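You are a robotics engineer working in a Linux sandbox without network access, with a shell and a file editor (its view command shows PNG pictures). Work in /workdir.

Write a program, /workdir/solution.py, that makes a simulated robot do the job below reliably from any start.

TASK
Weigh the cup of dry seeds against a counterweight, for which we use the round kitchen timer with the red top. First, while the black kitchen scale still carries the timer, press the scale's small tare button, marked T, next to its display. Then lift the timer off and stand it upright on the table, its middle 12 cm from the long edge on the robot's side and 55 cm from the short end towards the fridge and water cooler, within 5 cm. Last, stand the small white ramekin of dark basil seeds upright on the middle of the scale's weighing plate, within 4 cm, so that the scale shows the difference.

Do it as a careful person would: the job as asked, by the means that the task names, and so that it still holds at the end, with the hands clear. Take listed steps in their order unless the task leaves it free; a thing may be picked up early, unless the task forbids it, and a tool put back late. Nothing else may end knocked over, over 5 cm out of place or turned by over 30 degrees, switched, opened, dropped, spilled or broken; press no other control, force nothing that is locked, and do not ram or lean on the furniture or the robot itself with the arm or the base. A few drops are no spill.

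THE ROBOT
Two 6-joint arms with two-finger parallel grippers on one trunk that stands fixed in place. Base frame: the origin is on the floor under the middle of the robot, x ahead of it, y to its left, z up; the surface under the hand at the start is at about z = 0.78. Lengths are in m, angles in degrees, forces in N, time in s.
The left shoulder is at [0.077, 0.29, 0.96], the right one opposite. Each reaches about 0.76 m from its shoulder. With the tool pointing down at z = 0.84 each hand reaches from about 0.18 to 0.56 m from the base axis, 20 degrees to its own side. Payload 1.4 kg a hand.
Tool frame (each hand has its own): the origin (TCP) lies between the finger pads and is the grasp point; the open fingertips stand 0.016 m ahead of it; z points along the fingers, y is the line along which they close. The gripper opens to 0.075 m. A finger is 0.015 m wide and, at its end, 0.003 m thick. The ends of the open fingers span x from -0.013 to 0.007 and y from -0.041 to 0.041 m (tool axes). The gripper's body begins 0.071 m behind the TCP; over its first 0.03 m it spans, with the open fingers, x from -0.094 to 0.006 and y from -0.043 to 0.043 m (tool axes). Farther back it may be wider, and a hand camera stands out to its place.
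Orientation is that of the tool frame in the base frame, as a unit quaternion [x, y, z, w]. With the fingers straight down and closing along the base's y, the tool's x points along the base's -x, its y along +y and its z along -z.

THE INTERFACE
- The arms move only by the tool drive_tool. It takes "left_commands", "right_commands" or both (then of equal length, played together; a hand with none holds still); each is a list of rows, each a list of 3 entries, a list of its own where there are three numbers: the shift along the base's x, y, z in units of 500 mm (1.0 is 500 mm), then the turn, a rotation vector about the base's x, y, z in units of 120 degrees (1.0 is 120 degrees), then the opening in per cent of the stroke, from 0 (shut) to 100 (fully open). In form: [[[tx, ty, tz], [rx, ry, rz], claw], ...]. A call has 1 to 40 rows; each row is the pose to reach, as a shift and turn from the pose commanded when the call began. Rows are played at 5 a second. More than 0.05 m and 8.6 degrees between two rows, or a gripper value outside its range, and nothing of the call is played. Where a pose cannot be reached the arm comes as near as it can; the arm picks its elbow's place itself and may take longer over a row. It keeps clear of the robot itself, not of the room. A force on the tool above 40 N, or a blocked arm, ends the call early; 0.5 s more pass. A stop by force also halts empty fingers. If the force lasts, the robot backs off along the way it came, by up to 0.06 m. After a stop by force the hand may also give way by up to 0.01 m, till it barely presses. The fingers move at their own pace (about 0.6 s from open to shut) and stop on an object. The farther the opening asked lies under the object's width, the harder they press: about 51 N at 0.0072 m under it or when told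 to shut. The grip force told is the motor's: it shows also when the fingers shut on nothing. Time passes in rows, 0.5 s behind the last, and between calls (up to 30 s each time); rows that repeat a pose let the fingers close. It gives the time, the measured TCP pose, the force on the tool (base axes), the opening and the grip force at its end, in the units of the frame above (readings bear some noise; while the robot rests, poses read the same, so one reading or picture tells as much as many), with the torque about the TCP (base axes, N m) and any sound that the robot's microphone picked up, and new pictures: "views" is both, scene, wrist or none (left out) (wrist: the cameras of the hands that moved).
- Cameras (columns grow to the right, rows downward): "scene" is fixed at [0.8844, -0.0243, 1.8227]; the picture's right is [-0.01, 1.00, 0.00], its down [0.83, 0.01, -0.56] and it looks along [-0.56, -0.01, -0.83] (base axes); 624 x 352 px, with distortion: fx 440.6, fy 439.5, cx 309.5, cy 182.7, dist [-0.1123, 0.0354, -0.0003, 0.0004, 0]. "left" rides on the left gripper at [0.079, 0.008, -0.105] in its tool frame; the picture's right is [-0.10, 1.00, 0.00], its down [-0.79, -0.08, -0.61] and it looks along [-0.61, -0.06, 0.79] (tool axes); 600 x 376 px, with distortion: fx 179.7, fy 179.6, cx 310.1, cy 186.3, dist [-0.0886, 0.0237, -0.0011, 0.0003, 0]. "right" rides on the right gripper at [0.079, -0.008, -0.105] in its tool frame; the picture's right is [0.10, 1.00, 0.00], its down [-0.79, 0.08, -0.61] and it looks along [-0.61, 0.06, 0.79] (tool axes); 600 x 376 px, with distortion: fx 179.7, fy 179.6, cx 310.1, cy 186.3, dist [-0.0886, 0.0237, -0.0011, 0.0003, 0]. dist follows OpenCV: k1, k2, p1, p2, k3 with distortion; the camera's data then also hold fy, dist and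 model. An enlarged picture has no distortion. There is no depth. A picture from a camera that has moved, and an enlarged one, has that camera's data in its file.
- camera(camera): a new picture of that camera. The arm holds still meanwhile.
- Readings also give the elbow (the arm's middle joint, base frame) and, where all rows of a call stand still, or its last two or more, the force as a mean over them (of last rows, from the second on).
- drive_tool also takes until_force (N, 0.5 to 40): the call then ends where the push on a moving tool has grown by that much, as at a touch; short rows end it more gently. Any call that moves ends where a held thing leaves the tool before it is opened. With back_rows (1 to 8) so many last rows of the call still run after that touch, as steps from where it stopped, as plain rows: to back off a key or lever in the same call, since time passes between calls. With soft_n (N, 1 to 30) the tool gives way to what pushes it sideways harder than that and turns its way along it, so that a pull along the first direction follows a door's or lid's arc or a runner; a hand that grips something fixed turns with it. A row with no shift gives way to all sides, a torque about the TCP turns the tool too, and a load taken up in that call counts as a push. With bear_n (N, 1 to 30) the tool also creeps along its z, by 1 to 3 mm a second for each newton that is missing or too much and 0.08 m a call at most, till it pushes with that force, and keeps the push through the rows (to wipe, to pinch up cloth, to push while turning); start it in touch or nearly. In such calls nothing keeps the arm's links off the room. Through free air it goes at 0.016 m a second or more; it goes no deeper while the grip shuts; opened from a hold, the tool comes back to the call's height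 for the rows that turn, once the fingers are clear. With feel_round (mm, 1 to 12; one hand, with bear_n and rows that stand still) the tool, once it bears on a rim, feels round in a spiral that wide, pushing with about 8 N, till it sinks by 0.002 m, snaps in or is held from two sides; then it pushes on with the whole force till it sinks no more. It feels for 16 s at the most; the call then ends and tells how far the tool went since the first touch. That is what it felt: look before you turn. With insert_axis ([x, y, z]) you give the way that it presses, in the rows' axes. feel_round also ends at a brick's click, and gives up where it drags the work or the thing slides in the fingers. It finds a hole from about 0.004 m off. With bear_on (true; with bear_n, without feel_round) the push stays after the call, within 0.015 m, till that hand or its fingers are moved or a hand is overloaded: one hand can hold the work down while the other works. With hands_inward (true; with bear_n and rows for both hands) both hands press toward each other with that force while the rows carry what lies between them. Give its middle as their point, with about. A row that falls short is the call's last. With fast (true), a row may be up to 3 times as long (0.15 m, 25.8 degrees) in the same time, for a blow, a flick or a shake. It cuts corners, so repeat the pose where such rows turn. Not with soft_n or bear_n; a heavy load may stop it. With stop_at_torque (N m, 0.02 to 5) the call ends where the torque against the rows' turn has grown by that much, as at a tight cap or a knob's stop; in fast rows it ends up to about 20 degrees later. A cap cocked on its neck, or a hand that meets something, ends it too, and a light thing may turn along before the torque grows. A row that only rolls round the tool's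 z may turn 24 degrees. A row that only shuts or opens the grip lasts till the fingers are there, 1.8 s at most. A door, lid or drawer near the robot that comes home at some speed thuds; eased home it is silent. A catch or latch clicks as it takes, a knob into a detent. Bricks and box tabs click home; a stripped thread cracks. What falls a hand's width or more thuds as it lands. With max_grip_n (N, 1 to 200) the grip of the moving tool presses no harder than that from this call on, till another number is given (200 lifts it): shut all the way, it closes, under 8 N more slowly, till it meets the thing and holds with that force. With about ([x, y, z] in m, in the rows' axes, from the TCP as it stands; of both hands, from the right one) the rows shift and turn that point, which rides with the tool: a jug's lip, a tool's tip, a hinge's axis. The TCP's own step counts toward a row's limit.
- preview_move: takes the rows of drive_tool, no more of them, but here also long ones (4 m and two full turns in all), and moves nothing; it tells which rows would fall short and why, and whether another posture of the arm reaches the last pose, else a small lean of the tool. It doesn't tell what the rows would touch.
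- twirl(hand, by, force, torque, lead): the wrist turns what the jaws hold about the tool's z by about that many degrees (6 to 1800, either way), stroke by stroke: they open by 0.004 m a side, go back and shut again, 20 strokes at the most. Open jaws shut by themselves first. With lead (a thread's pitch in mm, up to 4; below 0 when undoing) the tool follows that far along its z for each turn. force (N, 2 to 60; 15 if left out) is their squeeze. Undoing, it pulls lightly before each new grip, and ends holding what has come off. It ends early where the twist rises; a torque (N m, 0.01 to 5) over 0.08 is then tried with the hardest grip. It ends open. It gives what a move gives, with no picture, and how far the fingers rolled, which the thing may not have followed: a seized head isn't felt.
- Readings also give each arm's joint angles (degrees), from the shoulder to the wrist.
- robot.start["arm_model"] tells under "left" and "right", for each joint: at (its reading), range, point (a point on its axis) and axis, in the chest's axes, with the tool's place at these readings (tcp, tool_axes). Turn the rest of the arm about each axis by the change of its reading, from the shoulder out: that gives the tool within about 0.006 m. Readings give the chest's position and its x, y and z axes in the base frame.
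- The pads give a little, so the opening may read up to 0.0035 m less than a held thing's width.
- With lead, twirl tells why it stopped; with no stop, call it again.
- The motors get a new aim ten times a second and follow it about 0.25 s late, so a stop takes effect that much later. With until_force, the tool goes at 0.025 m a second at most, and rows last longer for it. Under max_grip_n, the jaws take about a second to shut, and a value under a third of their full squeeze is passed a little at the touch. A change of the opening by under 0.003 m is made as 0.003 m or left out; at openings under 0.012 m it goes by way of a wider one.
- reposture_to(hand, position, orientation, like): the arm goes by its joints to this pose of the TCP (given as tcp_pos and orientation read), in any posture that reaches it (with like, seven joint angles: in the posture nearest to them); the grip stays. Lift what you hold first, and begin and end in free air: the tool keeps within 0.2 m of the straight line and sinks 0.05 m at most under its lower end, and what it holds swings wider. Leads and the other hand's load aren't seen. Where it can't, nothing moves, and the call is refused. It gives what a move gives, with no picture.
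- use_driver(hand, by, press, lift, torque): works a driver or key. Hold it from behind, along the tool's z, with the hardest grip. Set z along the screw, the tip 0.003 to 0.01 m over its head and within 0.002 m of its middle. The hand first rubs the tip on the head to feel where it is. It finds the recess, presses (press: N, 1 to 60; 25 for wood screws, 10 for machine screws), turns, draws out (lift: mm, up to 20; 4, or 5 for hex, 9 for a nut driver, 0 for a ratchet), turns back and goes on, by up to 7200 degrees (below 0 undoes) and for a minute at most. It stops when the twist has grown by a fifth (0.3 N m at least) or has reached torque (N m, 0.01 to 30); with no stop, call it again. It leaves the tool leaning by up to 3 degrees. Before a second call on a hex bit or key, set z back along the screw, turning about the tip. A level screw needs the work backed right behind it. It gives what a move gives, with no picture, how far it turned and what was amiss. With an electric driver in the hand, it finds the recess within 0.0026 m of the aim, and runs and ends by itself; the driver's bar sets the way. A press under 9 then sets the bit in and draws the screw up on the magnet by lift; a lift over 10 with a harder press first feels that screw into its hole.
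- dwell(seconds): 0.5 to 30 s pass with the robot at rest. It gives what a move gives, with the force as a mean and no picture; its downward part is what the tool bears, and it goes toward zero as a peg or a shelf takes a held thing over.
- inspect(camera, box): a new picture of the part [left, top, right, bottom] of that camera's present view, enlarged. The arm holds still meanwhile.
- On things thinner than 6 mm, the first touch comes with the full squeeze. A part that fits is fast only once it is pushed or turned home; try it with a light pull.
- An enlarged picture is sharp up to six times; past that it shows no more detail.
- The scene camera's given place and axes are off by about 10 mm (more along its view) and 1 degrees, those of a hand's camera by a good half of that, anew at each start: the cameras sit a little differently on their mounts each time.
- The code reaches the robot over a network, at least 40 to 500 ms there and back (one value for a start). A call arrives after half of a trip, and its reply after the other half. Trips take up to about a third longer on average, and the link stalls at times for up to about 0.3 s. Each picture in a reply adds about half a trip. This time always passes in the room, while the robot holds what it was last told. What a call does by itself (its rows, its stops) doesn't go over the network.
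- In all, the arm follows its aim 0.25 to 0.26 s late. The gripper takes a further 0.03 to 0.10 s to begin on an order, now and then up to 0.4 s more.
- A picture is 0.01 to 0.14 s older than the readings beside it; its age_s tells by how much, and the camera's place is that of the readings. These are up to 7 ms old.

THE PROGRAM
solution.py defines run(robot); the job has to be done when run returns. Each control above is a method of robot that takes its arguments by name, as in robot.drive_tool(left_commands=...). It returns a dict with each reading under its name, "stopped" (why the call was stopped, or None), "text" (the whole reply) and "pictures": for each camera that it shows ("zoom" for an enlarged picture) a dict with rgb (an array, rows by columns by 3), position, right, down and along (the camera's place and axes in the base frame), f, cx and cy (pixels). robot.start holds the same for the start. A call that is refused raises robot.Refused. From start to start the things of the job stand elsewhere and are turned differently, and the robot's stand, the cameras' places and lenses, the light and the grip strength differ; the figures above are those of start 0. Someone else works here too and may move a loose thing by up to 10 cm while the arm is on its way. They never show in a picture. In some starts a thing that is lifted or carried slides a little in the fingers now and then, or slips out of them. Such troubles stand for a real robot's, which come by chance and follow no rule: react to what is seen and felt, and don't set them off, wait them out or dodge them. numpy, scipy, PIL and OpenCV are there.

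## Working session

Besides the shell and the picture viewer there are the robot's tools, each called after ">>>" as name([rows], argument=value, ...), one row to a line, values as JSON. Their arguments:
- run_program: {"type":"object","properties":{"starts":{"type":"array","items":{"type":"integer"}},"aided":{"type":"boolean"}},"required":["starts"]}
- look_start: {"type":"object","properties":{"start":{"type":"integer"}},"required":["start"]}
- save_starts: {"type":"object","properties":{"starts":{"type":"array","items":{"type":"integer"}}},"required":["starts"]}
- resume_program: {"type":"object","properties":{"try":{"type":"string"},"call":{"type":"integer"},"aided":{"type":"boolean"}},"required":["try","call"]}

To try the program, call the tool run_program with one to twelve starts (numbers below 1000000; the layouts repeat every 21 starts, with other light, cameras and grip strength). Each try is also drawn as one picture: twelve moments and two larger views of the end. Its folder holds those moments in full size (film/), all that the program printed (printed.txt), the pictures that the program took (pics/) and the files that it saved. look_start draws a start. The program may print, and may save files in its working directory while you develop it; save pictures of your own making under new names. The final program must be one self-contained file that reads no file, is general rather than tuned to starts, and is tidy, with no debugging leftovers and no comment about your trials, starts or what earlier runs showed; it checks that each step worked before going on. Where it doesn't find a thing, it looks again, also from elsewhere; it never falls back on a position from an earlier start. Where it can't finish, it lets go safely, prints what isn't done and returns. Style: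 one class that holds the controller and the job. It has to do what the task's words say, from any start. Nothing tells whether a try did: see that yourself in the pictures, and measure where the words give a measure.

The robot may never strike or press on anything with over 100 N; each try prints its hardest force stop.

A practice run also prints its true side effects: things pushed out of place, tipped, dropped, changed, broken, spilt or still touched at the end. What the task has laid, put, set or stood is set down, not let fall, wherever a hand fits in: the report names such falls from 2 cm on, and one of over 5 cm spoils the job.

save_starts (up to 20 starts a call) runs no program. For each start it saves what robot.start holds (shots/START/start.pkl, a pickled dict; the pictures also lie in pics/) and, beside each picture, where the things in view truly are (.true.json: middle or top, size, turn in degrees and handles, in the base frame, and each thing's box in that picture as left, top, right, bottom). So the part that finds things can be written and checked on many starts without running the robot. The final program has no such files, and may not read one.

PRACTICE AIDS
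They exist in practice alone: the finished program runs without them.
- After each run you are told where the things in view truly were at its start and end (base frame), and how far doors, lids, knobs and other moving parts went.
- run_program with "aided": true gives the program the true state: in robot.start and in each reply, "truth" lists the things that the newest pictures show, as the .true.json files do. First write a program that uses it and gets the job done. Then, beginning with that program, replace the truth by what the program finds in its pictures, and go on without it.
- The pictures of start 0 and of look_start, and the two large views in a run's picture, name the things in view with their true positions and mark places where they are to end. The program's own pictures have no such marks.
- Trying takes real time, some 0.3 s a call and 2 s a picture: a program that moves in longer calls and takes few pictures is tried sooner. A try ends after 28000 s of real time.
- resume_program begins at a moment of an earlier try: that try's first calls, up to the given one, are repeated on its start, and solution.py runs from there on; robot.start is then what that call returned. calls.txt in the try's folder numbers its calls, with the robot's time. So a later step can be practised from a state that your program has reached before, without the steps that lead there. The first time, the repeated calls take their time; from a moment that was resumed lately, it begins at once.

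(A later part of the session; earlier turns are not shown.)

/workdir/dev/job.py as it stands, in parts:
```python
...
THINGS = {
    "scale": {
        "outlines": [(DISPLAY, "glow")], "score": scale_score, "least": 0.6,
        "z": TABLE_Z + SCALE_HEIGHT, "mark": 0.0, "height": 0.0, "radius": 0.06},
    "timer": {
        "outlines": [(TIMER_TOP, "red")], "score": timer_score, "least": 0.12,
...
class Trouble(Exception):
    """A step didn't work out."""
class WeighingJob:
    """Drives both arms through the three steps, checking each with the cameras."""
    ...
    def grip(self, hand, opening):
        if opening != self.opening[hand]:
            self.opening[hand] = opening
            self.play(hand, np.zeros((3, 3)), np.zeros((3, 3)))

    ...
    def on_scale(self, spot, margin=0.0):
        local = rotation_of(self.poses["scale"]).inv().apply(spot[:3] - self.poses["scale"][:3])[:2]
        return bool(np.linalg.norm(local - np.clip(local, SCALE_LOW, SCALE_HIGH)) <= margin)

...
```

```bash
cd /workdir && cat dev/footer.py && ls runs | tail -20 && cat dev/sheet.py && cat dev/summ.py && awk 'length>120' dev/job.py | head; python3 -m pyflakes dev/job.py 2>&1 | head
```

```text
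# ---- practice logging
import pickle as _pickle, traceback as _tb
_run = run
class _Log:
    def __init__(s, r): s.r = r; s.start = r.start; s.Refused = r.Refused; s.log = [('start', {}, r.start)]; s.lines = []; s.fits = []
    def __getattr__(s, n):
        def f(**k):
            rep = getattr(s.r, n)(**k); s.log.append((n, k, rep))
            who = '<'.join(x.name for x in _tb.extract_stack()[-2:-9:-1] if x.name not in ('play', 'run', 'drive', 'persist', 'arrange', '<lambda>', 'bring', 'enlarge', 'picture', 'measure', '<dictcomp>', 'f', '<module>', '_run_code', 'search', 'glance', 'place'))
            if n == 'drive_tool':
                h = 'left' if 'left_commands' in k else 'right'; rows = k[h + '_commands']
                tr = ' '.join('%s%s t%s' % (t['name'][-5:-3], t['centre'], t.get('tilt')) for t in rep.get('truth', []) if t['name'] in ('kitchen timer', 'ramekin'))
                extra = [l[:60] for l in rep['text'].split('\n') if 'reach' in l or 'heard' in l]
                st = rep['stopped'] or ''
                st = 'TOUCH' if 'as was asked' in st else st
                s.lines.append(('%d t%.1f %s %s d%s p%s F%s w%.4f g%.0f %s %s %s' % (len(s.log) - 1, rep['time'], who, h[0], (np.array(rows[-1][0]) * 500).round(1).tolist(), rep[h + '_tcp_pos'], rep[h + '_wrist_force'], rep[h + '_width'], rep[h + '_grasp_force'], tr, st, extra or '')).replace(', ', ' '))
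            elif n == 'inspect' or 'hanging' in who: s.lines.append('%d %s %s' % (len(s.log) - 1, k.get('camera'), who))
            return rep
        return f
def run(robot):
    r = _Log(robot); g = globals(); fo = g['fit_outlines']; tg = g['timer_goal']; rz = g['reads_zero']; sm = g['shows_mark']
    def fit(pic, o, guess, spread, *a):
        v, q = fo(pic, o, guess, spread, *a); nm = [n for n in THINGS if THINGS[n]['outlines'] is o] or ['fingers']
        r.fits.append((len(r.log) - 1, nm[0], pic, guess, spread, v, q, r.lines[-1]))
        r.lines[-1] += (' %s %s %s q%.2f guess %s' % (nm[0], v[:3].round(4).tolist(), np.degrees(v[3:]).round(1).tolist(), q, guess[:3].round(3).tolist())).replace(', ', ' '); return v, q
    def wrap(f):
        def w(*a):
            x = f(*a); r.lines[-1] += ' %s=%s' % (f.__name__, x); return x
        return w
    g.update(fit_outlines=fit, timer_goal=wrap(tg), reads_zero=wrap(rz), shows_mark=wrap(sm))
    try: _run(r)
    finally:
        g.update(fit_outlines=fo, timer_goal=tg, reads_zero=rz, shows_mark=sm)
        open('trace.txt', 'w').write('\n'.join(r.lines) + '\n'); _pickle.dump((r.log, r.fits), open('log.pkl', 'wb'))
009_start3
009_start5
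009_start9
010_start10
010_start1004
010_start1006
010_start1008
010_start1016
010_start1018
010_start12
010_start14
010_start15
010_start17
010_start19
010_start5
011_start1012
011_start1013
011_start11
011_start5
011_start9
import sys,pickle,cv2,numpy as np
def sheet(ims,out,cols=2):
    t=[]
    for n,im in ims:
        s=min(624/im.shape[1],376/im.shape[0],1); im=cv2.resize(im,None,fx=s,fy=s,interpolation=cv2.INTER_AREA) if s<1 else im
        o=np.zeros((376,624,3),np.uint8); im=im[:376,:624]; o[:im.shape[0],:im.shape[1]]=im[:,:,::-1]; cv2.putText(o,str(n),(5,20),0,0.6,(0,255,255),1); t.append(o)
    while len(t)%cols: t.append(np.zeros_like(t[0]))
    cv2.imwrite(out,np.vstack([np.hstack(t[i:i+cols]) for i in range(0,len(t),cols)]))
if __name__=='__main__':
    L=pickle.load(open(f'../runs/{sys.argv[1]}/log.pkl','rb'))[0]
    sheet([(f'{i} {L[i][0]}',p['rgb']) for i in map(int,sys.argv[2:]) for p in L[i][2]['pictures'].values()],'a.png')
import sys,glob,pickle,re,numpy as np
for run in sys.argv[1:]:
    L=open(run+'/trace.txt').read().split('\n'); ev=[]; last={}
    log,fits=pickle.load(open(run+'/log.pkl','rb'))
    for i,(n,k,r) in enumerate(log):
        if n!='drive_tool' or 'truth' not in r: continue
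        h='left' if 'left_commands' in k else 'right'; line=[l for l in L if l.startswith('%d '%i)][0]
        for t in r['truth']:
            if t['name'] not in('kitchen timer','ramekin'): continue
            c=np.array(t['centre']); p=np.array(r[h+'_tcp_pos']); nm=t['name'][-5:]
            if nm in last:
                c0,p0,w0=last[nm]; near=np.linalg.norm(c-p)<0.09 and ('carry' in line or 'touch_down' in line)
                if near and w0 and abs((c-c0)[2]-(p-p0)[2])>0.004: ev.append('%d slide %s %.0f'%(i,nm,((c-c0)[2]-(p-p0)[2])*1000))
                if 'carry' not in line and 'touch_down' not in line and np.linalg.norm(c-c0)>0.008: ev.append('%d moved %s %s'%(i,nm,((c-c0)*1000).round().tolist()))
            if t.get('tilt',0)>5 and not (ev and ev[-1].endswith('tilt %s %s'%(nm,t['tilt']))): ev.append('%d tilt %s %s'%(i,nm,t['tilt']))
            last[nm]=(c,p,True)
        if r['stopped'] and 'as was asked' not in r['stopped']: ev.append('%d %s'%(i,r['stopped'][:70]))
        if 'heard' in r and r['heard']!='click': ev.append('%d heard %s'%(i,r['heard']))
    T0={t['name']:t for t in log[0][2].get('truth',[])}
    e=''
    if last:
        pan=np.array(T0['kitchen scale']['centre'])+[.018,0,0]; e='timer %s ram %s'%(((last['timer'][0]-pan-[-.028,.19,0])[:2]*1000).round().tolist(),((last['mekin'][0]-pan)[:2]*1000).round().tolist())
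    hs=[]
    for f in fits:
        if 'hanging' in f[7]:
            if not f[3][3:].any(): hs.append('| %s %.0f q%.2f'%(f[1][:3],np.linalg.norm(f[5][:3]-f[3][:3])*1000,f[6]))
            else: hs.append('%.1f q%.2f'%(np.linalg.norm(f[5][:3]-f[3][:3])*1000,f[6]))
    ev.append('\n      hang '+' '.join(hs)+' goals %d'%len(re.findall(r'timer_goal=','\n'.join(L)))+' calls %d t %.0f'%(len(log),[r['time'] for n,k,r in log if 'time' in r][-1]))
    low=lambda nm,tag:min([f[6] for f in fits if f[1]==nm and tag in f[7]] or [9])
    print(run[-12:],e,'| q timer follow %.2f hang %.2f ram follow %.2f hang %.2f fing %.2f'%(low('timer','follow'),low('timer','hanging'),low('ramekin','follow'),low('ramekin','hanging'),low('fingers','')),'|','; '.join(ev))
python3.13: No module named pyflakes
```

```bash
cd /workdir && ls runs/011* | head -40; grep -n "click" runs/011*/calls.txt | head; grep -rn "heard" runs/011*/printed.txt | head -5
```

```text
runs/011_start1012:
calls.txt
film
film.png
log.pkl
pics
printed.txt
solution.py
trace.txt

runs/011_start1013:
calls.txt
film
film.png
log.pkl
pics
printed.txt
solution.py
trace.txt

runs/011_start11:
calls.txt
film
film.png
log.pkl
pics
printed.txt
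solution.py
trace.txt

runs/011_start5:
calls.txt
film
film.png
log.pkl
pics
printed.txt
solution.py
trace.txt
```

```bash
cd /workdir && python3 - <<'E'
import pickle
log,fits=pickle.load(open('runs/011_start11/log.pkl','rb'))
for i,(n,k,r) in enumerate(log):
    if 'heard' in r or 'click' in r.get('text',''):
        print(i,n,r.get('heard'),[l for l in r['text'].split('\n') if 'click' in l])
E
cat runs/011_start11/printed.txt; cat runs/011_start11/trace.txt | cut -c1-230 | sed -n 40,100p
```

```text
29 drive_tool click ['heard: click']
Done: the scale is tared, the timer stands at its place and the ramekin on the plate.
58 t82.1 move<home_in<pick l d[1.8 -2.1 15.9] p[0.4997 -0.0308 0.8911] F[9.3 -7.2 0.4] w0.0750 g0 ti[0.503 -0.03 0.815] t0 me[0.501 -0.204 0.803] t0  
60 left follow<home_in<pick timer [0.5032 -0.0353 0.7999] [-1.6 -0.5 0.0] q1.00 guess [0.503 -0.035 0.799]
61 t86.3 pick l d[-0.8 0.8 -64.8] p[0.5 -0.033 0.845] F[-3.3 2.7 1.2] w0.0750 g0 ti[0.503 -0.03 0.815] t0 me[0.501 -0.204 0.803] t0  
63 left follow<pick timer [0.5038 -0.035 0.799] [-2.3 -0.9 -0.0] q0.92 guess [0.503 -0.034 0.8]
64 t88.5 pick l d[-0.2 2.2 -19.5] p[0.4986 -0.0308 0.8252] F[-3.5 2.1 2.5] w0.0750 g0 ti[0.503 -0.03 0.815] t0 me[0.501 -0.204 0.803] t0  
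66 left follow<pick timer [0.5044 -0.0343 0.7997] [-2.8 -1.2 -0.0] q0.75 guess [0.504 -0.034 0.799]
67 t91.0 grip<pick l d[0.0 0.0 0.0] p[0.4985 -0.0305 0.8238] F[-4.0 2.4 2.2] w0.0612 g57 ti[0.502 -0.032 0.815] t0 me[0.501 -0.204 0.803] t0  
68 left hanging<carry timer [0.0055 -0.0047 -0.0258] [0.5 0.4 -0.0] q0.61 guess [0.005 -0.003 -0.024]
69 t92.9 move<carry l d[0.3 -0.5 16.1] p[0.4926 -0.0272 0.8266] F[-4.7 2.8 -1.7] w0.0612 g56 ti[0.496 -0.027 0.817] t3 me[0.501 -0.204 0.803] t0  
70 t94.0 move<carry l d[6.2 -3.8 13.3] p[0.497 -0.0295 0.8331] F[-5.9 4.3 -2.4] w0.0612 g57 ti[0.501 -0.029 0.823] t2 me[0.501 -0.204 0.803] t0  
71 t95.1 move<carry l d[1.8 -1.5 6.8] p[0.4983 -0.0311 0.8359] F[-1.9 0.9 -2.0] w0.0612 g57 ti[0.502 -0.03 0.826] t2 me[0.501 -0.204 0.803] t0  
72 left hanging<carry timer [0.0057 -0.0046 -0.0257] [0.4 0.4 -0.0] q0.58 guess [0.006 -0.005 -0.026]
73 t99.7 move<carry l d[-33.7 182.4 4.0] p[0.4647 0.1474 0.845] F[5.9 -2.9 -3.7] w0.0610 g57 ti[0.468 0.146 0.838] t1 me[0.501 -0.204 0.803] t0  
74 t100.8 move<carry l d[-0.1 3.9 -5.1] p[0.464 0.1506 0.8408] F[3.4 -1.9 -2.0] w0.0610 g56 ti[0.467 0.149 0.834] t1 me[0.501 -0.204 0.803] t0  
75 t102.1 touch_down<set_down l d[0.0 0.0 -10.0] p[0.4671 0.1508 0.8395] F[0.2 -1.2 -0.1] w0.0610 g57 ti[0.471 0.149 0.833] t0 me[0.501 -0.204 0.803] t0  
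76 t103.4 touch_down<set_down l d[0.0 0.0 -10.0] p[0.4662 0.1512 0.8301] F[-0.1 -1.3 0.0] w0.0610 g57 ti[0.469 0.15 0.824] t0 me[0.501 -0.204 0.803] t0  
77 t104.7 touch_down<set_down l d[0.0 0.0 -10.0] p[0.4677 0.1509 0.8188] F[0.1 -0.3 0.9] w0.0610 g57 ti[0.471 0.15 0.813] t0 me[0.501 -0.204 0.803] t0  
78 t106.0 touch_down<set_down l d[0.0 0.0 -10.0] p[0.467 0.1516 0.8103] F[0.4 0.5 1.6] w0.0610 g57 ti[0.47 0.15 0.805] t1 me[0.501 -0.204 0.803] t0  
79 t107.3 touch_down<set_down l d[0.0 0.0 -10.0] p[0.4684 0.1507 0.8032] F[-5.5 1.8 2.1] w0.0610 g57 ti[0.472 0.15 0.798] t1 me[0.501 -0.204 0.803] t0  
80 t108.6 touch_down<set_down l d[0.0 0.0 -10.0] p[0.4731 0.1494 0.8033] F[-2.0 -0.2 5.3] w0.0610 g57 ti[0.477 0.148 0.798] t2 me[0.501 -0.204 0.803] t0  
81 t109.7 touch_down<set_down l d[0.0 0.0 10.0] p[0.4731 0.1494 0.8037] F[-3.0 0.9 0.3] w0.0610 g56 ti[0.477 0.148 0.798] t2 me[0.501 -0.204 0.803] t0  
82 t111.2 grip<set_down l d[0.0 0.0 0.0] p[0.4734 0.1491 0.8038] F[0.3 -0.4 0.8] w0.0750 g0 ti[0.476 0.148 0.797] t0 me[0.501 -0.204 0.803] t0  
83 t113.5 move<rise<park<clear_hands l d[0.0 0.0 111.2] p[0.4722 0.1493 0.9038] F[0.4 1.4 -2.3] w0.0750 g0 ti[0.476 0.148 0.797] t0 me[0.501 -0.204 0.803] t0  
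84 t116.7 move<park<clear_hands l d[-192.2 270.7 116.2] p[0.2803 0.4186 1.0259] F[-4.1 -1.8 -4.1] w0.0750 g0 ti[0.476 0.148 0.797] t0 me[0.501 -0.204 0.803] t0  
85 t121.0 move<clear_hands<find l d[-210.3 131.4 -15.9] p[0.0704 0.55 1.0131] F[-0.5 -2.7 -1.4] w0.0750 g0 ti[0.476 0.148 0.797] t0 me[0.501 -0.204 0.803] t0  
87 scene find timer [0.4808 0.1457 0.7803] [1.7 1.0 0.0] q1.00 guess [0.488 0.132 0.789]
89 scene find scale [0.4034 -0.0336 0.7982] [0.5 0.1 -0.3] q1.00 guess [0.402 -0.034 0.798] shows_mark=True
91 scene find ramekin [0.5066 -0.21 0.781] [0.7 -0.0 0.0] q0.92 guess [0.512 -0.216 0.789]
92 t125.8 grip<pick r d[0.0 0.0 0.0] p[0.0691 -0.5503 1.014] F[0.1 -0.7 -0.7] w0.0300 g0 ti[0.476 0.148 0.797] t0 me[0.501 -0.204 0.803] t0  
93 t130.1 move<park<home_in<pick r d[210.9 130.3 6.0] p[0.2781 -0.4201 1.0193] F[-1.7 0.0 -1.4] w0.0300 g0 ti[0.476 0.148 0.797] t0 me[0.501 -0.204 0.803] t0  
94 t133.0 move<home_in<pick r d[232.4 168.2 -104.3] p[0.5089 -0.2526 0.9145] F[-6.3 -1.5 -0.2] w0.0300 g0 ti[0.476 0.148 0.797] t0 me[0.501 -0.204 0.803] t0  
96 right search_near<home_in<pick ramekin [0.4974 -0.2071 0.7776] [-1.5 2.0 -0.0] q0.98 guess [0.489 -0.212 0.789]
97 t135.0 move<home_in<pick r d[-2.1 7.1 -62.2] p[0.5104 -0.2472 0.8579] F[-0.8 -1.8 1.6] w0.0300 g0 ti[0.476 0.148 0.797] t0 me[0.501 -0.204 0.803] t0  
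98 t136.1 move<home_in<pick r d[-3.6 1.7 -5.6] p[0.5081 -0.2446 0.8512] F[-0.6 -0.9 1.0] w0.0300 g0 ti[0.476 0.148 0.797] t0 me[0.501 -0.204 0.803] t0  
100 right follow<home_in<pick ramekin [0.4991 -0.2057 0.7769] [-1.6 1.9 0.0] q0.91 guess [0.5 -0.205 0.778]
101 t139.1 pick r d[-2.0 -1.0 -37.6] p[0.5049 -0.2441 0.8148] F[-0.3 -0.8 1.5] w0.0300 g0 ti[0.476 0.148 0.797] t0 me[0.501 -0.204 0.803] t0  
103 right follow<pick ramekin [0.4999 -0.2054 0.7764] [-1.7 2.0 0.0] q0.67 guess [0.5 -0.205 0.777]
104 t141.8 grip<pick r d[0.0 0.0 0.0] p[0.5054 -0.2447 0.8148] F[-1.6 -0.6 1.6] w0.0056 g56 ti[0.476 0.148 0.797] t0 me[0.503 -0.204 0.803] t0  
105 right hanging<carry ramekin [-0.0016 0.0404 -0.0379] [0.1 0.4 0.0] q0.73 guess [-0.004 0.04 -0.037]
106 t143.8 move<carry r d[-0.1 -0.1 33.9] p[0.4934 -0.2464 0.8257] F[0.1 0.0 -5.8] w0.0056 g57 ti[0.476 0.148 0.797] t0 me[0.49 -0.206 0.812] t4  
107 t145.1 move<carry r d[11.9 1.6 23.0] p[0.5053 -0.2451 0.8487] F[0.0 -0.7 -4.1] w0.0056 g57 ti[0.476 0.148 0.797] t0 me[0.503 -0.204 0.836] t0  
108 right hanging<carry ramekin [-0.002 0.0401 -0.0377] [0.1 0.3 -0.0] q0.76 guess [-0.002 0.04 -0.038]
109 t149.7 move<carry r d[13.9 179.7 0.0] p[0.5265 -0.0687 0.8592] F[-6.6 -2.2 -2.5] w0.0056 g57 ti[0.476 0.148 0.797] t0 me[0.511 -0.03 0.845] t2  
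110 t150.8 move<carry r d[-7.3 3.3 -10.5] p[0.5203 -0.0636 0.854] F[-0.2 -0.9 -0.9] w0.0056 g57 ti[0.476 0.148 0.797] t0 me[0.504 -0.025 0.84] t1  
111 t151.9 move<carry r d[-1.1 -1.8 -5.3] p[0.5192 -0.0658 0.8468] F[-7.2 -3.9 -1.4] w0.0056 g58 ti[0.476 0.148 0.797] t0 me[0.503 -0.027 0.833] t1  
112 t153.3 touch_down<set_down r d[0.0 0.0 -10.0] p[0.5191 -0.0651 0.8393] F[-1.1 -0.8 -0.4] w0.0056 g57 ti[0.476 0.148 0.797] t0 me[0.503 -0.026 0.825] t1  
113 t154.6 touch_down<set_down r d[0.0 0.0 -10.0] p[0.5203 -0.0635 0.8352] F[5.0 1.9 3.5] w0.0056 g57 ti[0.476 0.148 0.797] t0 me[0.504 -0.025 0.821] t0  
114 t155.9 touch_down<set_down r d[0.0 0.0 -10.0] p[0.5212 -0.0642 0.8339] F[0.5 0.2 6.0] w0.0056 g58 ti[0.476 0.148 0.797] t0 me[0.505 -0.025 0.821] t0  
115 t157.1 touch_down<set_down r d[0.0 0.0 10.0] p[0.5211 -0.064 0.8346] F[-2.2 -0.8 0.6] w0.0056 g58 ti[0.476 0.148 0.797] t0 me[0.505 -0.025 0.821] t0  
116 t159.0 grip<set_down r d[0.0 0.0 0.0] p[0.5211 -0.0641 0.8347] F[0.0 -0.6 -0.3] w0.0296 g0 ti[0.476 0.148 0.797] t0 me[0.505 -0.025 0.821] t0  
117 t160.9 move<rise<park<clear_hands r d[0.0 0.0 80.3] p[0.5204 -0.064 0.8998] F[-7.5 -5.2 -3.2] w0.0296 g0 ti[0.476 0.148 0.797] t0 me[0.505 -0.025 0.821] t0  
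118 t162.0 move<rise<park<clear_hands r d[0.7 -0.1 15.2] p[0.5214 -0.0636 0.9154] F[-5.3 -2.8 -3.6] w0.0296 g0 ti[0.476 0.148 0.797] t0 me[0.505 -0.025 0.821] t0  
119 t165.7 move<park<clear_hands r d[-241.4 -356.4 104.6] p[0.2836 -0.4131 1.0275] F[-1.3 0.0 -2.5] w0.0296 g0 ti[0.476 0.148 0.797] t0 me[0.505 -0.025 0.821] t0  
120 t170.1 move<clear_hands<find r d[-213.6 -136.9 -17.5] p[0.0684 -0.5522 1.0129] F[1.2 4.0 -2.9] w0.0296 g0 ti[0.476 0.148 0.797] t0 me[0.505 -0.025 0.821] t0  
122 scene find timer [0.4809 0.1454 0.7805] [1.7 0.9 0.0] q1.00 guess [0.488 0.132 0.789]
124 scene find scale [0.4035 -0.0338 0.7984] [0.5 0.1 -0.3] q1.00 guess [0.4 -0.034 0.798] shows_mark=True
126 scene find ramekin [0.5117 -0.0323 0.8011] [0.3 0.2 -0.0] q0.88 guess [0.504 -0.024 0.789]
```

```bash
cd /workdir && cat > dev/inject.py <<'E'


# ---- practice: let a thing go over the scale's edge, to see the recovery
_carry = WeighingJob.carry
def _carry_once(self, hand, name, slant, goal):
    done = self.__dict__.setdefault('injected', set())
    if name in done or 'scale' in self.undone:
        return _carry(self, hand, name, slant, goal)
    done.add(name)
    rng = np.random.default_rng(int(abs(self.robot.start['left_tcp_pos'][0]) * 1e4) + len(done))
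    out = rng.uniform(0.002, 0.02)
    line = np.linspace(self.poses[name][:3], goal, 200)
    inside = np.array([self.on_scale(s, out) for s in line])
    k = np.flatnonzero(inside[1:] != inside[:-1])[0]
    print('inject', name, round(out, 4), line[k])
    _carry(self, hand, name, slant, line[k])
    self.grip(hand, THINGS[name]['opening'])
    self.load = None
    raise Trouble('injected')
WeighingJob.carry = _carry_once
E
cat dev/job.py dev/inject.py dev/footer.py > solution.py
```

```text
(no output)
```

>>> run_program(starts=[0,2,4,11], aided=true)

```text
start 0: the program ran to its end; ended at 628 s after 315 calls; force stops 0; side effects: none; picture: runs/012_start0/film.png
truly, at the start (base frame, m): kitchen scale tare button middle [0.299, -0.035, 0.799], slid to -0.0 (shut 0.0, open 0.002); kitchen timer middle [0.403, 0.02, 0.815], turned -90.0 degrees; table front strip top [0.375, 0.0, 0.78], turned -90.0 degrees; ramekin middle [0.358, -0.145, 0.803], turned 94.0 degrees; kitchen scale pan top [0.403, 0.02, 0.798], turned -90.0 degrees; dial middle [0.403, 0.02, 0.846], turned to 0.0 degrees (shut 0.0, open 355.0); kitchen scale middle [0.385, 0.02, 0.789], turned -90.0 degrees; artificial flower bunch middle [0.644, -0.193, 0.877], turned -90.0 degrees; woven flower basket middle [0.657, -0.185, 0.826], turned -90.0 degrees; clear plastic tub middle [0.65, 0.0, 0.812], turned -88.0 degrees; coconut jelly middle [0.649, 0.0, 0.79]; glass mug middle [0.612, 0.432, 0.846], turned 110.0 degrees
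truly, at the end (base frame, m): kitchen scale tare button middle [0.299, -0.035, 0.799], slid to -0.0 (shut 0.0, open 0.002); kitchen timer middle [0.399, 0.121, 0.809], turned -109.0 degrees; table front strip top [0.375, 0.0, 0.78], turned -90.0 degrees; ramekin middle [0.358, -0.145, 0.803], turned 94.0 degrees; kitchen scale pan top [0.403, 0.02, 0.798], turned -90.0 degrees
truly, parts that move: kitchen scale tare button slides from 0 (shut) to 2 (open) mm: -0 at the start, -0 to 0.8 on the way, -0 at the end; dial turns from 0 (shut) to 355 (open) degrees: 0 at the start, 0 to 1.9 on the way, 1 at the end
inject timer 0.0136 [0.40947786 0.11395963 0.78892436]
Looking again: injected.
Looking again: the timer isn't where it was.
Looking again: the timer isn't where it was.
Looking again: the timer isn't where it was.
Looking again: the timer isn't where it was.
Looking again: the timer isn't where it was.
Looking again: the timer isn't where it was.
Looking again: the timer isn't where it was.
Looking again: the timer isn't where it was.
Looking again: the timer isn't where it was.
Looking again: the timer isn't where it was.
Looking again: the timer isn't where it was.
Looking again: the timer isn't where it was.
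Looking again: the timer isn't where it was.
Looking again: the timer isn't where it was.
Looking again: the timer isn't where it was.
Giving up: it didn't work in several attempts.
Not done: standing the timer at its place on the table.
Not done: standing the ramekin on the middle of the plate.

start 2: the program ran to its end; ended at 394 s after 251 calls; force stops 0; side effects: none; picture: runs/012_start2/film.png
truly, at the start (base frame, m): kitchen scale tare button middle [0.299, -0.135, 0.799], slid to -0.0 (shut 0.0, open 0.002); kitchen timer middle [0.403, -0.08, 0.815], turned -90.0 degrees; table front strip top [0.375, -0.1, 0.78], turned -90.0 degrees; ramekin middle [0.435, -0.321, 0.803], turned -87.0 degrees; kitchen scale pan top [0.403, -0.08, 0.798], turned -90.0 degrees; dial middle [0.403, -0.08, 0.846], turned to 0.0 degrees (shut 0.0, open 355.0); kitchen scale middle [0.385, -0.08, 0.789], turned -90.0 degrees; artificial flower bunch middle [0.644, -0.293, 0.877], turned -90.0 degrees; woven flower basket middle [0.657, -0.285, 0.826], turned -90.0 degrees; clear plastic tub middle [0.65, -0.1, 0.812], turned -88.0 degrees; coconut jelly middle [0.649, -0.1, 0.79]
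truly, at the end (base frame, m): kitchen scale tare button middle [0.299, -0.135, 0.799], slid to -0.0 (shut 0.0, open 0.002); kitchen timer middle [0.365, 0.027, 0.807], turned -122.0 degrees; table front strip top [0.375, -0.1, 0.78], turned -90.0 degrees; ramekin middle [0.435, -0.321, 0.803], turned -87.0 degrees; kitchen scale pan top [0.403, -0.08, 0.798], turned -90.0 degrees
truly, parts that move: kitchen scale tare button slides from 0 (shut) to 2 (open) mm: -0 at the start, -0 to 1.1 on the way, -0 at the end; dial turns from 0 (shut) to 355 (open) degrees: 0 at the start, 0 to 1.5 on the way, 1 at the end
inject timer 0.0068 [0.37896374 0.01928874 0.79680495]
Looking again: injected.
Looking again: the timer isn't where it was.
Looking again: the timer isn't where it was.
Looking again: the timer isn't where it was.
Looking again: the timer isn't where it was.
Looking again: the timer isn't where it was.
Looking again: the timer isn't where it was.
Looking again: the timer isn't where it was.
Looking again: the timer isn't where it was.
Looking again: the timer isn't where it was.
Looking again: the timer isn't where it was.
Looking again: the timer isn't where it was.
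Looking again: the timer isn't where it was.
Looking again: the timer isn't where it was.
Looking again: the timer isn't where it was.
Looking again: the timer isn't where it was.
Giving up: it didn't work in several attempts.
Not done: standing the timer at its place on the table.
Not done: standing the ramekin on the middle of the plate.

start 4: the program ran to its end; ended at 394 s after 258 calls; force stops 0; side effects: none; picture: runs/012_start4/film.png
truly, at the start (base frame, m): kitchen scale tare button middle [0.399, -0.035, 0.799], slid to -0.0 (shut 0.0, open 0.002); kitchen timer middle [0.503, 0.02, 0.815], turned -90.0 degrees; table front strip top [0.475, 0.0, 0.78], turned -90.0 degrees; ramekin middle [0.41, -0.161, 0.803], turned -121.0 degrees; kitchen scale pan top [0.503, 0.02, 0.798], turned -90.0 degrees; dial middle [0.503, 0.02, 0.846], turned to 0.0 degrees (shut 0.0, open 355.0); kitchen scale middle [0.485, 0.02, 0.789], turned -90.0 degrees
truly, at the end (base frame, m): kitchen scale tare button middle [0.417, -0.047, 0.799], slid to -0.0 (shut 0.0, open 0.002); kitchen timer middle [0.477, 0.201, 0.797], turned -99.0 degrees; table front strip top [0.475, 0.0, 0.78], turned -90.0 degrees; ramekin middle [0.529, 0.007, 0.821], turned -121.0 degrees; kitchen scale pan top [0.521, 0.007, 0.798], turned -90.0 degrees
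truly, parts that move: kitchen scale tare button slides from 0 (shut) to 2 (open) mm: -0 at the start, -0 to 0.5 on the way, -0 at the end; dial turns from 0 (shut) to 355 (open) degrees: 0 at the start, 0 to 1.2 on the way, 1 at the end
inject timer 0.0186 [0.48473511 0.12725068 0.79081747]
Looking again: injected.
Looking again: the fingers didn't get round the timer.
Looking again: the fingers didn't get round the timer.
inject ramekin 0.0067 [ 0.46360471 -0.07937385  0.7894501 ]
Looking again: injected.
Done: the scale is tared, the timer stands at its place and the ramekin on the plate.

start 11: the program ran to its end; ended at 745 s after 582 calls; force stops 0; side effects: timer tipped; picture: runs/012_start11/film.png
truly, at the start (base frame, m): kitchen scale tare button middle [0.399, -0.085, 0.799], slid to -0.0 (shut 0.0, open 0.002); kitchen timer middle [0.503, -0.03, 0.815], turned -90.0 degrees; table front strip top [0.475, -0.05, 0.78], turned -90.0 degrees; ramekin middle [0.501, -0.204, 0.803], turned 164.0 degrees; kitchen scale pan top [0.503, -0.03, 0.798], turned -90.0 degrees; dial middle [0.503, -0.03, 0.846], turned to 0.0 degrees (shut 0.0, open 355.0); kitchen scale middle [0.485, -0.03, 0.789], turned -90.0 degrees; artificial flower bunch middle [0.744, -0.243, 0.877], turned -90.0 degrees
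truly, at the end (base frame, m): kitchen scale tare button middle [0.399, -0.085, 0.799], slid to -0.0 (shut 0.0, open 0.002); kitchen timer middle [0.476, 0.079, 0.813], turned -99.0 degrees; table front strip top [0.475, -0.05, 0.78], turned -90.0 degrees; ramekin middle [0.501, -0.204, 0.803], turned 164.0 degrees; kitchen scale pan top [0.503, -0.03, 0.798], turned -90.0 degrees
truly, parts that move: kitchen scale tare button slides from 0 (shut) to 2 (open) mm: -0 at the start, -0 to 0.7 on the way, -0 at the end; dial turns from 0 (shut) to 355 (open) degrees: 0 at the start, 0 to 1 on the way, 1 at the end
inject timer 0.0059 [0.48829712 0.05633133 0.79107442]
Looking again: injected.
Looking again: the timer isn't to be seen standing.
Looking again: the timer isn't to be seen standing.
Looking again: the timer isn't to be seen standing.
Looking again: the timer isn't to be seen standing.
Looking again: the timer isn't to be seen standing.
Looking again: the timer isn't to be seen standing.
Looking again: the timer isn't to be seen standing.
Looking again: the timer isn't to be seen standing.
Looking again: the timer isn't to be seen standing.
Looking again: the timer isn't to be seen standing.
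Looking again: the timer isn't to be seen standing.
Looking again: the timer isn't to be seen standing.
Looking again: the timer isn't to be seen standing.
Looking again: the timer isn't to be seen standing.
Looking again: the timer isn't to be seen standing.
Giving up: it didn't work in several attempts.
Not done: standing the timer at its place on the table.
Not done: standing the ramekin on the middle of the plate.
```

```bash
cd /workdir && for s in 0 2 4 11; do echo == $s; grep -n "grip<_carry_once" runs/012_start$s/trace.txt | cut -c1-200; done; n=$(grep -n "grip<_carry_once" runs/012_start0/trace.txt | head -1 | cut -d: -f1); sed -n "$n,+32p" runs/012_start0/trace.txt | cut -c1-220; echo; n=$(grep -n "grip<_carry_once" runs/012_start2/trace.txt | head -1 | cut -d: -f1); sed -n "$n,+22p" runs/012_start2/trace.txt | cut -c1-220; echo;  n=$(grep -n "grip<_carry_once" runs/012_start11/trace.txt | head -1 | cut -d: -f1); sed -n "$n,+18p" runs/012_start11/trace.txt | cut -c1-220
```

```text
== 0
63:87 t134.2 grip<_carry_once l d[0.0 0.0 0.0] p[0.4074 0.1165 0.8501] F[2.5 -2.0 -2.3] w0.0751 g0 ti[0.399 0.121 0.809] t30 me[0.358 -0.145 0.803] t0  
== 2
56:78 t98.7 grip<_carry_once l d[0.0 0.0 0.0] p[0.3789 0.0187 0.8542] F[2.6 -2.4 -1.5] w0.0749 g0 ti[0.365 0.027 0.807] t24 me[0.435 -0.321 0.803] t0  
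== 4
55:77 t120.8 grip<_carry_once l d[0.0 0.0 0.0] p[0.4825 0.1286 0.842] F[4.0 -1.8 -1.3] w0.0749 g0 ti[0.473 0.139 0.797] t0 me[0.41 -0.161 0.803] t0  
156:208 t316.0 grip<_carry_once r d[0.0 0.0 0.0] p[0.4807 -0.1136 0.8548] F[-2.5 -2.6 -0.4] w0.0295 g0 ti[0.477 0.201 0.797] t0 me[0.466 -0.097 0.815] t20  
== 11
56:77 t101.8 grip<_carry_once l d[0.0 0.0 0.0] p[0.4808 0.0574 0.8377] F[2.8 -1.7 -4.4] w0.0750 g0 ti[0.477 0.062 0.814] t13 me[0.501 -0.204 0.803] t0  
87 t134.2 grip<_carry_once l d[0.0 0.0 0.0] p[0.4074 0.1165 0.8501] F[2.5 -2.0 -2.3] w0.0751 g0 ti[0.399 0.121 0.809] t30 me[0.358 -0.145 0.803] t0  
88 t136.2 move<rise<park<clear_hands l d[0.0 0.0 64.9] p[0.4102 0.1149 0.9162] F[-3.7 2.5 -2.0] w0.0751 g0 ti[0.399 0.121 0.809] t30 me[0.358 -0.145 0.803] t0  
89 t139.5 move<park<clear_hands l d[-130.2 305.1 103.8] p[0.2824 0.4167 1.0272] F[-0.5 -1.4 0.5] w0.0751 g0 ti[0.399 0.121 0.809] t30 me[0.358 -0.145 0.803] t0  
90 t144.1 move<clear_hands<find l d[-212.4 133.3 -17.2] p[0.0705 0.5504 1.0102] F[-0.3 -4.0 -1.9] w0.0751 g0 ti[0.399 0.121 0.809] t30 me[0.358 -0.145 0.803] t0  
92 scene find timer [0.4064 0.1228 0.7935] [-6.8 3.5 -0.0] q0.60 guess [0.406 0.132 0.789]
93 t150.3 move<park<hand_views<find l d[209.5 -130.4 9.8] p[0.2771 0.4218 1.0196] F[-3.2 -0.1 -0.5] w0.0751 g0 ti[0.399 0.121 0.809] t30 me[0.358 -0.145 0.803] t0  
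95 left find timer [0.4196 0.1301 0.7807] [-15.7 -2.9 -0.0] q0.83 guess [0.402 0.164 0.789]
96 t156.8 move<clear_hands l d[-207.1 128.2 -9.6] p[0.0722 0.549 1.0109] F[-0.1 -4.5 -2.3] w0.0751 g0 ti[0.399 0.121 0.809] t30 me[0.358 -0.145 0.803] t0  
97 t161.3 move<park<home_in<pick l d[207.8 -129.0 9.1] p[0.2782 0.4208 1.0197] F[-4.4 -1.1 -3.0] w0.0751 g0 ti[0.399 0.121 0.809] t30 me[0.358 -0.145 0.803] t0  
98 t164.4 move<home_in<pick l d[124.0 -266.6 -104.7] p[0.4058 0.1554 0.9184] F[0.7 1.3 1.7] w0.0751 g0 ti[0.399 0.121 0.809] t30 me[0.358 -0.145 0.803] t0  
100 left search_near<home_in<pick timer [0.4216 0.1106 0.7649] [-6.3 -1.6 -0.0] q0.46 guess [0.398 0.133 0.789]
101 left search_near<home_in<pick timer [0.4257 0.1017 0.7858] [-5.7 -4.4 0.0] q0.40 guess [0.422 0.101 0.789]
103 left follow<home_in<pick timer [0.4148 0.1361 0.7555] [-15.7 -2.9 -0.0] q0.00 guess [0.415 0.136 0.756]
104 t171.7 move<park<clear_hands l d[-125.8 264.6 101.6] p[0.2769 0.4165 1.0164] F[-2.9 -2.1 -1.6] w0.0751 g0 ti[0.399 0.121 0.809] t30 me[0.358 -0.145 0.803] t0  
105 t176.4 move<clear_hands<find l d[-206.9 133.5 -6.4] p[0.0718 0.5512 1.01] F[0.8 -3.6 -3.2] w0.0751 g0 ti[0.399 0.121 0.809] t30 me[0.358 -0.145 0.803] t0  
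107 scene find timer [0.4071 0.122 0.7947] [-7.4 3.4 0.0] q0.61 guess [0.406 0.134 0.789]
108 t182.7 move<park<hand_views<find l d[208.2 -131.2 10.0] p[0.2778 0.4207 1.0201] F[-3.0 0.0 -1.2] w0.0751 g0 ti[0.399 0.121 0.809] t30 me[0.358 -0.145 0.803] t0  
110 left find timer [0.4202 0.1277 0.7797] [-16.4 -2.1 -0.0] q0.85 guess [0.402 0.164 0.789]
111 t189.0 move<clear_hands l d[-207.8 129.3 -10.1] p[0.0725 0.5482 1.0104] F[0.6 -3.4 -2.7] w0.0751 g0 ti[0.399 0.121 0.809] t30 me[0.358 -0.145 0.803] t0  
112 t193.6 move<park<home_in<pick l d[207.5 -128.2 9.6] p[0.2774 0.4222 1.0196] F[-3.7 -1.0 -1.6] w0.0751 g0 ti[0.399 0.121 0.809] t30 me[0.358 -0.145 0.803] t0  
113 t196.7 move<home_in<pick l d[125.9 -270.2 -104.6] p[0.4061 0.1529 0.9199] F[1.6 0.6 3.5] w0.0751 g0 ti[0.399 0.121 0.809] t30 me[0.358 -0.145 0.803] t0  
115 left search_near<home_in<pick timer [0.4221 0.1094 0.7659] [-6.9 -1.2 -0.0] q0.42 guess [0.399 0.133 0.789]
116 left search_near<home_in<pick timer [0.4273 0.0993 0.7872] [-5.8 -4.9 -0.0] q0.40 guess [0.423 0.101 0.789]
118 left follow<home_in<pick timer [0.4155 0.1336 0.7545] [-16.4 -2.1 -0.0] q0.00 guess [0.415 0.134 0.754]
119 t203.8 move<park<clear_hands l d[-126.1 267.1 100.1] p[0.2787 0.417 1.0139] F[-6.0 -1.6 -3.5] w0.0751 g0 ti[0.399 0.121 0.809] t30 me[0.358 -0.145 0.803] t0  
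120 t208.4 move<clear_hands<find l d[-208.7 133.0 -3.9] p[0.0703 0.5506 1.0113] F[0.3 -5.7 -4.3] w0.0751 g0 ti[0.399 0.121 0.809] t30 me[0.358 -0.145 0.803] t0  
122 scene find timer [0.406 0.1226 0.7926] [-7.1 3.5 -0.0] q0.61 guess [0.406 0.134 0.789]
123 t214.8 move<park<hand_views<find l d[209.7 -130.6 8.7] p[0.2777 0.4205 1.0193] F[-1.4 0.6 -0.8] w0.0751 g0 ti[0.399 0.121 0.809] t30 me[0.358 -0.145 0.803] t0  
125 left find timer [0.4208 0.1276 0.7794] [-16.6 -2.3 0.0] q0.86 guess [0.402 0.164 0.789]
126 t221.2 move<clear_hands l d[-207.7 129.5 -9.3] p[0.0726 0.5491 1.0104] F[0.1 -5.2 -3.9] w0.0751 g0 ti[0.399 0.121 0.809] t30 me[0.358 -0.145 0.803] t0  
127 t225.8 move<park<home_in<pick l d[207.4 -129.1 9.6] p[0.2781 0.4217 1.0199] F[-4.0 -1.4 -3.1] w0.0751 g0 ti[0.399 0.121 0.809] t30 me[0.358 -0.145 0.803] t0  
128 t228.9 move<home_in<pick l d[125.4 -269.4 -104.9] p[0.4077 0.1546 0.9206] F[0.1 0.7 1.5] w0.0751 g0 ti[0.399 0.121 0.809] t30 me[0.358 -0.145 0.803] t0  
130 left search_near<home_in<pick timer [0.4164 0.1126 0.7672] [-6.6 -1.4 0.0] q0.49 guess [0.397 0.133 0.789]

78 t98.7 grip<_carry_once l d[0.0 0.0 0.0] p[0.3789 0.0187 0.8542] F[2.6 -2.4 -1.5] w0.0749 g0 ti[0.365 0.027 0.807] t24 me[0.435 -0.321 0.803] t0  
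79 t100.4 move<rise<park<clear_hands l d[0.0 0.0 60.8] p[0.3798 0.0183 0.9127] F[0.1 1.1 -3.3] w0.0749 g0 ti[0.365 0.027 0.807] t24 me[0.435 -0.321 0.803] t0  
80 t104.1 move<park<clear_hands l d[-99.8 401.7 107.3] p[0.281 0.4168 1.0282] F[-3.4 -1.9 -1.9] w0.0749 g0 ti[0.365 0.027 0.807] t24 me[0.435 -0.321 0.803] t0  
81 t108.4 move<clear_hands<find l d[-211.0 133.2 -18.2] p[0.0715 0.55 1.0101] F[1.1 -3.0 -2.4] w0.0749 g0 ti[0.365 0.027 0.807] t24 me[0.435 -0.321 0.803] t0  
83 scene find timer [0.3451 0.0353 0.7643] [-19.8 1.0 -0.0] q0.86 guess [0.364 0.048 0.789]
84 t113.8 move<park<home_in<pick l d[208.5 -130.0 9.9] p[0.2766 0.4227 1.0191] F[-2.9 -0.5 -2.6] w0.0749 g0 ti[0.365 0.027 0.807] t24 me[0.435 -0.321 0.803] t0  
85 t117.2 move<home_in<pick l d[65.8 -375.7 -104.1] p[0.3465 0.0483 0.9192] F[-0.6 1.3 1.1] w0.0749 g0 ti[0.365 0.027 0.807] t24 me[0.435 -0.321 0.803] t0  
87 left search_near<home_in<pick timer [0.3815 0.0092 0.7808] [-9.9 -1.7 0.0] q0.47 guess [0.363 0.033 0.789]
88 left search_near<home_in<pick timer [0.4003 -0.0182 0.7875] [-5.2 -0.3 -0.0] q0.47 guess [0.399 -0.017 0.789]
90 left follow<home_in<pick timer [0.3551 0.0268 0.7655] [-22.9 -2.6 -0.0] q0.00 guess [0.355 0.027 0.766]
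91 t123.0 move<park<clear_hands l d[-66.5 371.7 100.8] p[0.2774 0.4163 1.0159] F[-2.5 -2.7 -3.3] w0.0749 g0 ti[0.365 0.027 0.807] t24 me[0.435 -0.321 0.803] t0  
92 t127.3 move<clear_hands<find l d[-207.4 133.7 -5.9] p[0.072 0.5499 1.0108] F[0.5 -3.5 -2.8] w0.0749 g0 ti[0.365 0.027 0.807] t24 me[0.435 -0.321 0.803] t0  
94 scene find timer [0.344 0.0358 0.7624] [-19.5 1.0 -0.0] q0.86 guess [0.364 0.048 0.789]
95 t132.6 move<park<home_in<pick l d[208.0 -129.9 9.2] p[0.2761 0.4222 1.0199] F[-2.9 -0.4 -2.2] w0.0749 g0 ti[0.365 0.027 0.807] t24 me[0.435 -0.321 0.803] t0  
96 t136.1 move<home_in<pick l d[65.2 -375.1 -104.9] p[0.345 0.0486 0.9177] F[0.4 0.6 2.5] w0.0749 g0 ti[0.365 0.027 0.807] t24 me[0.435 -0.321 0.803] t0  
98 left search_near<home_in<pick timer [0.3714 0.0172 0.7981] [-9.8 -2.7 -0.0] q0.54 guess [0.364 0.034 0.789]
99 left search_near<home_in<pick timer [0.406 -0.0252 0.7905] [-6.8 -1.0 0.0] q0.53 guess [0.412 -0.032 0.789]
100 left search_near<home_in<pick timer [0.3707 0.0096 0.8025] [-17.3 -0.3 -0.0] q0.75 guess [0.388 -0.0 0.789]
102 left follow<home_in<pick timer [0.354 0.0273 0.7636] [-22.7 -2.7 -0.0] q0.00 guess [0.354 0.027 0.764]
103 t142.5 move<park<clear_hands l d[-65.0 371.4 102.3] p[0.2787 0.4163 1.0173] F[-5.8 -2.5 -4.5] w0.0749 g0 ti[0.365 0.027 0.807] t24 me[0.435 -0.321 0.803] t0  
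104 t146.8 move<clear_hands<find l d[-208.7 133.7 -7.3] p[0.0716 0.5501 1.0099] F[1.7 -5.8 -3.0] w0.0749 g0 ti[0.365 0.027 0.807] t24 me[0.435 -0.321 0.803] t0  
106 scene find timer [0.3454 0.0351 0.7647] [-19.9 1.0 -0.0] q0.86 guess [0.364 0.048 0.789]
107 t152.1 move<park<home_in<pick l d[208.4 -130.1 10.1] p[0.2775 0.4213 1.0198] F[-3.2 -0.4 -2.7] w0.0749 g0 ti[0.365 0.027 0.807] t24 me[0.435 -0.321 0.803] t0  

77 t101.8 grip<_carry_once l d[0.0 0.0 0.0] p[0.4808 0.0574 0.8377] F[2.8 -1.7 -4.4] w0.0750 g0 ti[0.477 0.062 0.814] t13 me[0.501 -0.204 0.803] t0  
78 t103.8 move<rise<park<clear_hands l d[0.0 0.0 77.3] p[0.4896 0.0538 0.9227] F[0.0 0.5 -2.4] w0.0750 g0 ti[0.476 0.079 0.813] t52 me[0.501 -0.204 0.803] t0  
79 t104.9 move<rise<park<clear_hands l d[-8.8 3.6 -7.7] p[0.4823 0.0563 0.9216] F[0.2 -0.7 -0.7] w0.0750 g0 ti[0.476 0.079 0.813] t52 me[0.501 -0.204 0.803] t0  
80 t108.6 move<park<clear_hands l d[-202.3 363.7 98.4] p[0.2794 0.4184 1.0225] F[-2.9 -1.1 -2.6] w0.0750 g0 ti[0.476 0.079 0.813] t52 me[0.501 -0.204 0.803] t0  
81 t112.9 move<clear_hands<find l d[-209.4 131.6 -12.5] p[0.0717 0.5499 1.01] F[0.4 -0.7 -0.1] w0.0750 g0 ti[0.476 0.079 0.813] t52 me[0.501 -0.204 0.803] t0  
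83 scene find timer [0.4954 0.0669 0.7997] [-3.3 2.7 -0.0] q0.18 guess [0.48 0.088 0.789]
84 t118.3 move<park<hand_views<find l d[208.3 -129.9 10.0] p[0.2763 0.4229 1.0201] F[-3.3 -0.6 -2.6] w0.0750 g0 ti[0.476 0.079 0.813] t52 me[0.501 -0.204 0.803] t0  
86 left find timer [0.476 0.119 0.7719] [-7.1 -1.1 -0.0] q0.29 guess [0.46 0.146 0.789]
87 left find timer [0.4955 0.1145 0.7741] [0.3 1.1 0.0] q0.24 guess [0.492 0.122 0.789]
88 t121.0 move<park<hand_views<find l d[43.7 -32.9 -10.1] p[0.3178 0.3879 1.0118] F[-6.4 -1.3 -3.6] w0.0750 g0 ti[0.476 0.079 0.813] t52 me[0.501 -0.204 0.803] t0  
90 left find timer [0.4854 0.1088 0.7789] [-10.0 -5.4 -0.0] q0.46 guess [0.47 0.134 0.789]
91 t123.6 move<park<hand_views<find l d[2.2 -107.9 -21.8] p[0.3228 0.2821 0.9888] F[4.4 0.7 1.0] w0.0750 g0 ti[0.476 0.079 0.813] t52 me[0.501 -0.204 0.803] t0  
93 left find timer [0.4555 0.1487 0.8057] [-3.4 -0.6 0.0] q0.17 guess [0.464 0.132 0.789]
94 t127.1 move<park<hand_views<find l d[-2.8 257.9 1.2] p[0.3195 0.5387 0.9916] F[-4.3 -4.0 -2.5] w0.0750 g0 ti[0.476 0.079 0.813] t52 me[0.501 -0.204 0.803] t0  
96 left find timer [0.4627 0.156 0.7912] [-5.1 -1.2 0.0] q0.28 guess [0.464 0.166 0.789]
97 left find timer [0.4773 0.1274 0.7888] [-3.4 -0.3 0.0] q0.31 guess [0.482 0.13 0.789]
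98 t130.6 move<park<clear_hands<hand_views<find l d[-39.5 -118.7 28.4] p[0.2824 0.424 1.0175] F[0.7 2.8 1.7] w0.0750 g0 ti[0.476 0.079 0.813] t52 me[0.501 -0.204 0.803] t0  
99 t134.9 move<clear_hands<hand_views<find l d[-212.4 126.0 -7.5] p[0.0696 0.5447 1.0115] F[0.3 -4.2 -2.3] w0.0750 g0 ti[0.476 0.079 0.813] t52 me[0.501 -0.204 0.803] t0  
100 t139.2 move<park<hand_views<find r d[209.6 129.8 8.5] p[0.2783 -0.4212 1.0195] F[-2.6 0.6 -2.1] w0.0000 g41 ti[0.476 0.079 0.813] t52 me[0.501 -0.204 0.803] t0  
```

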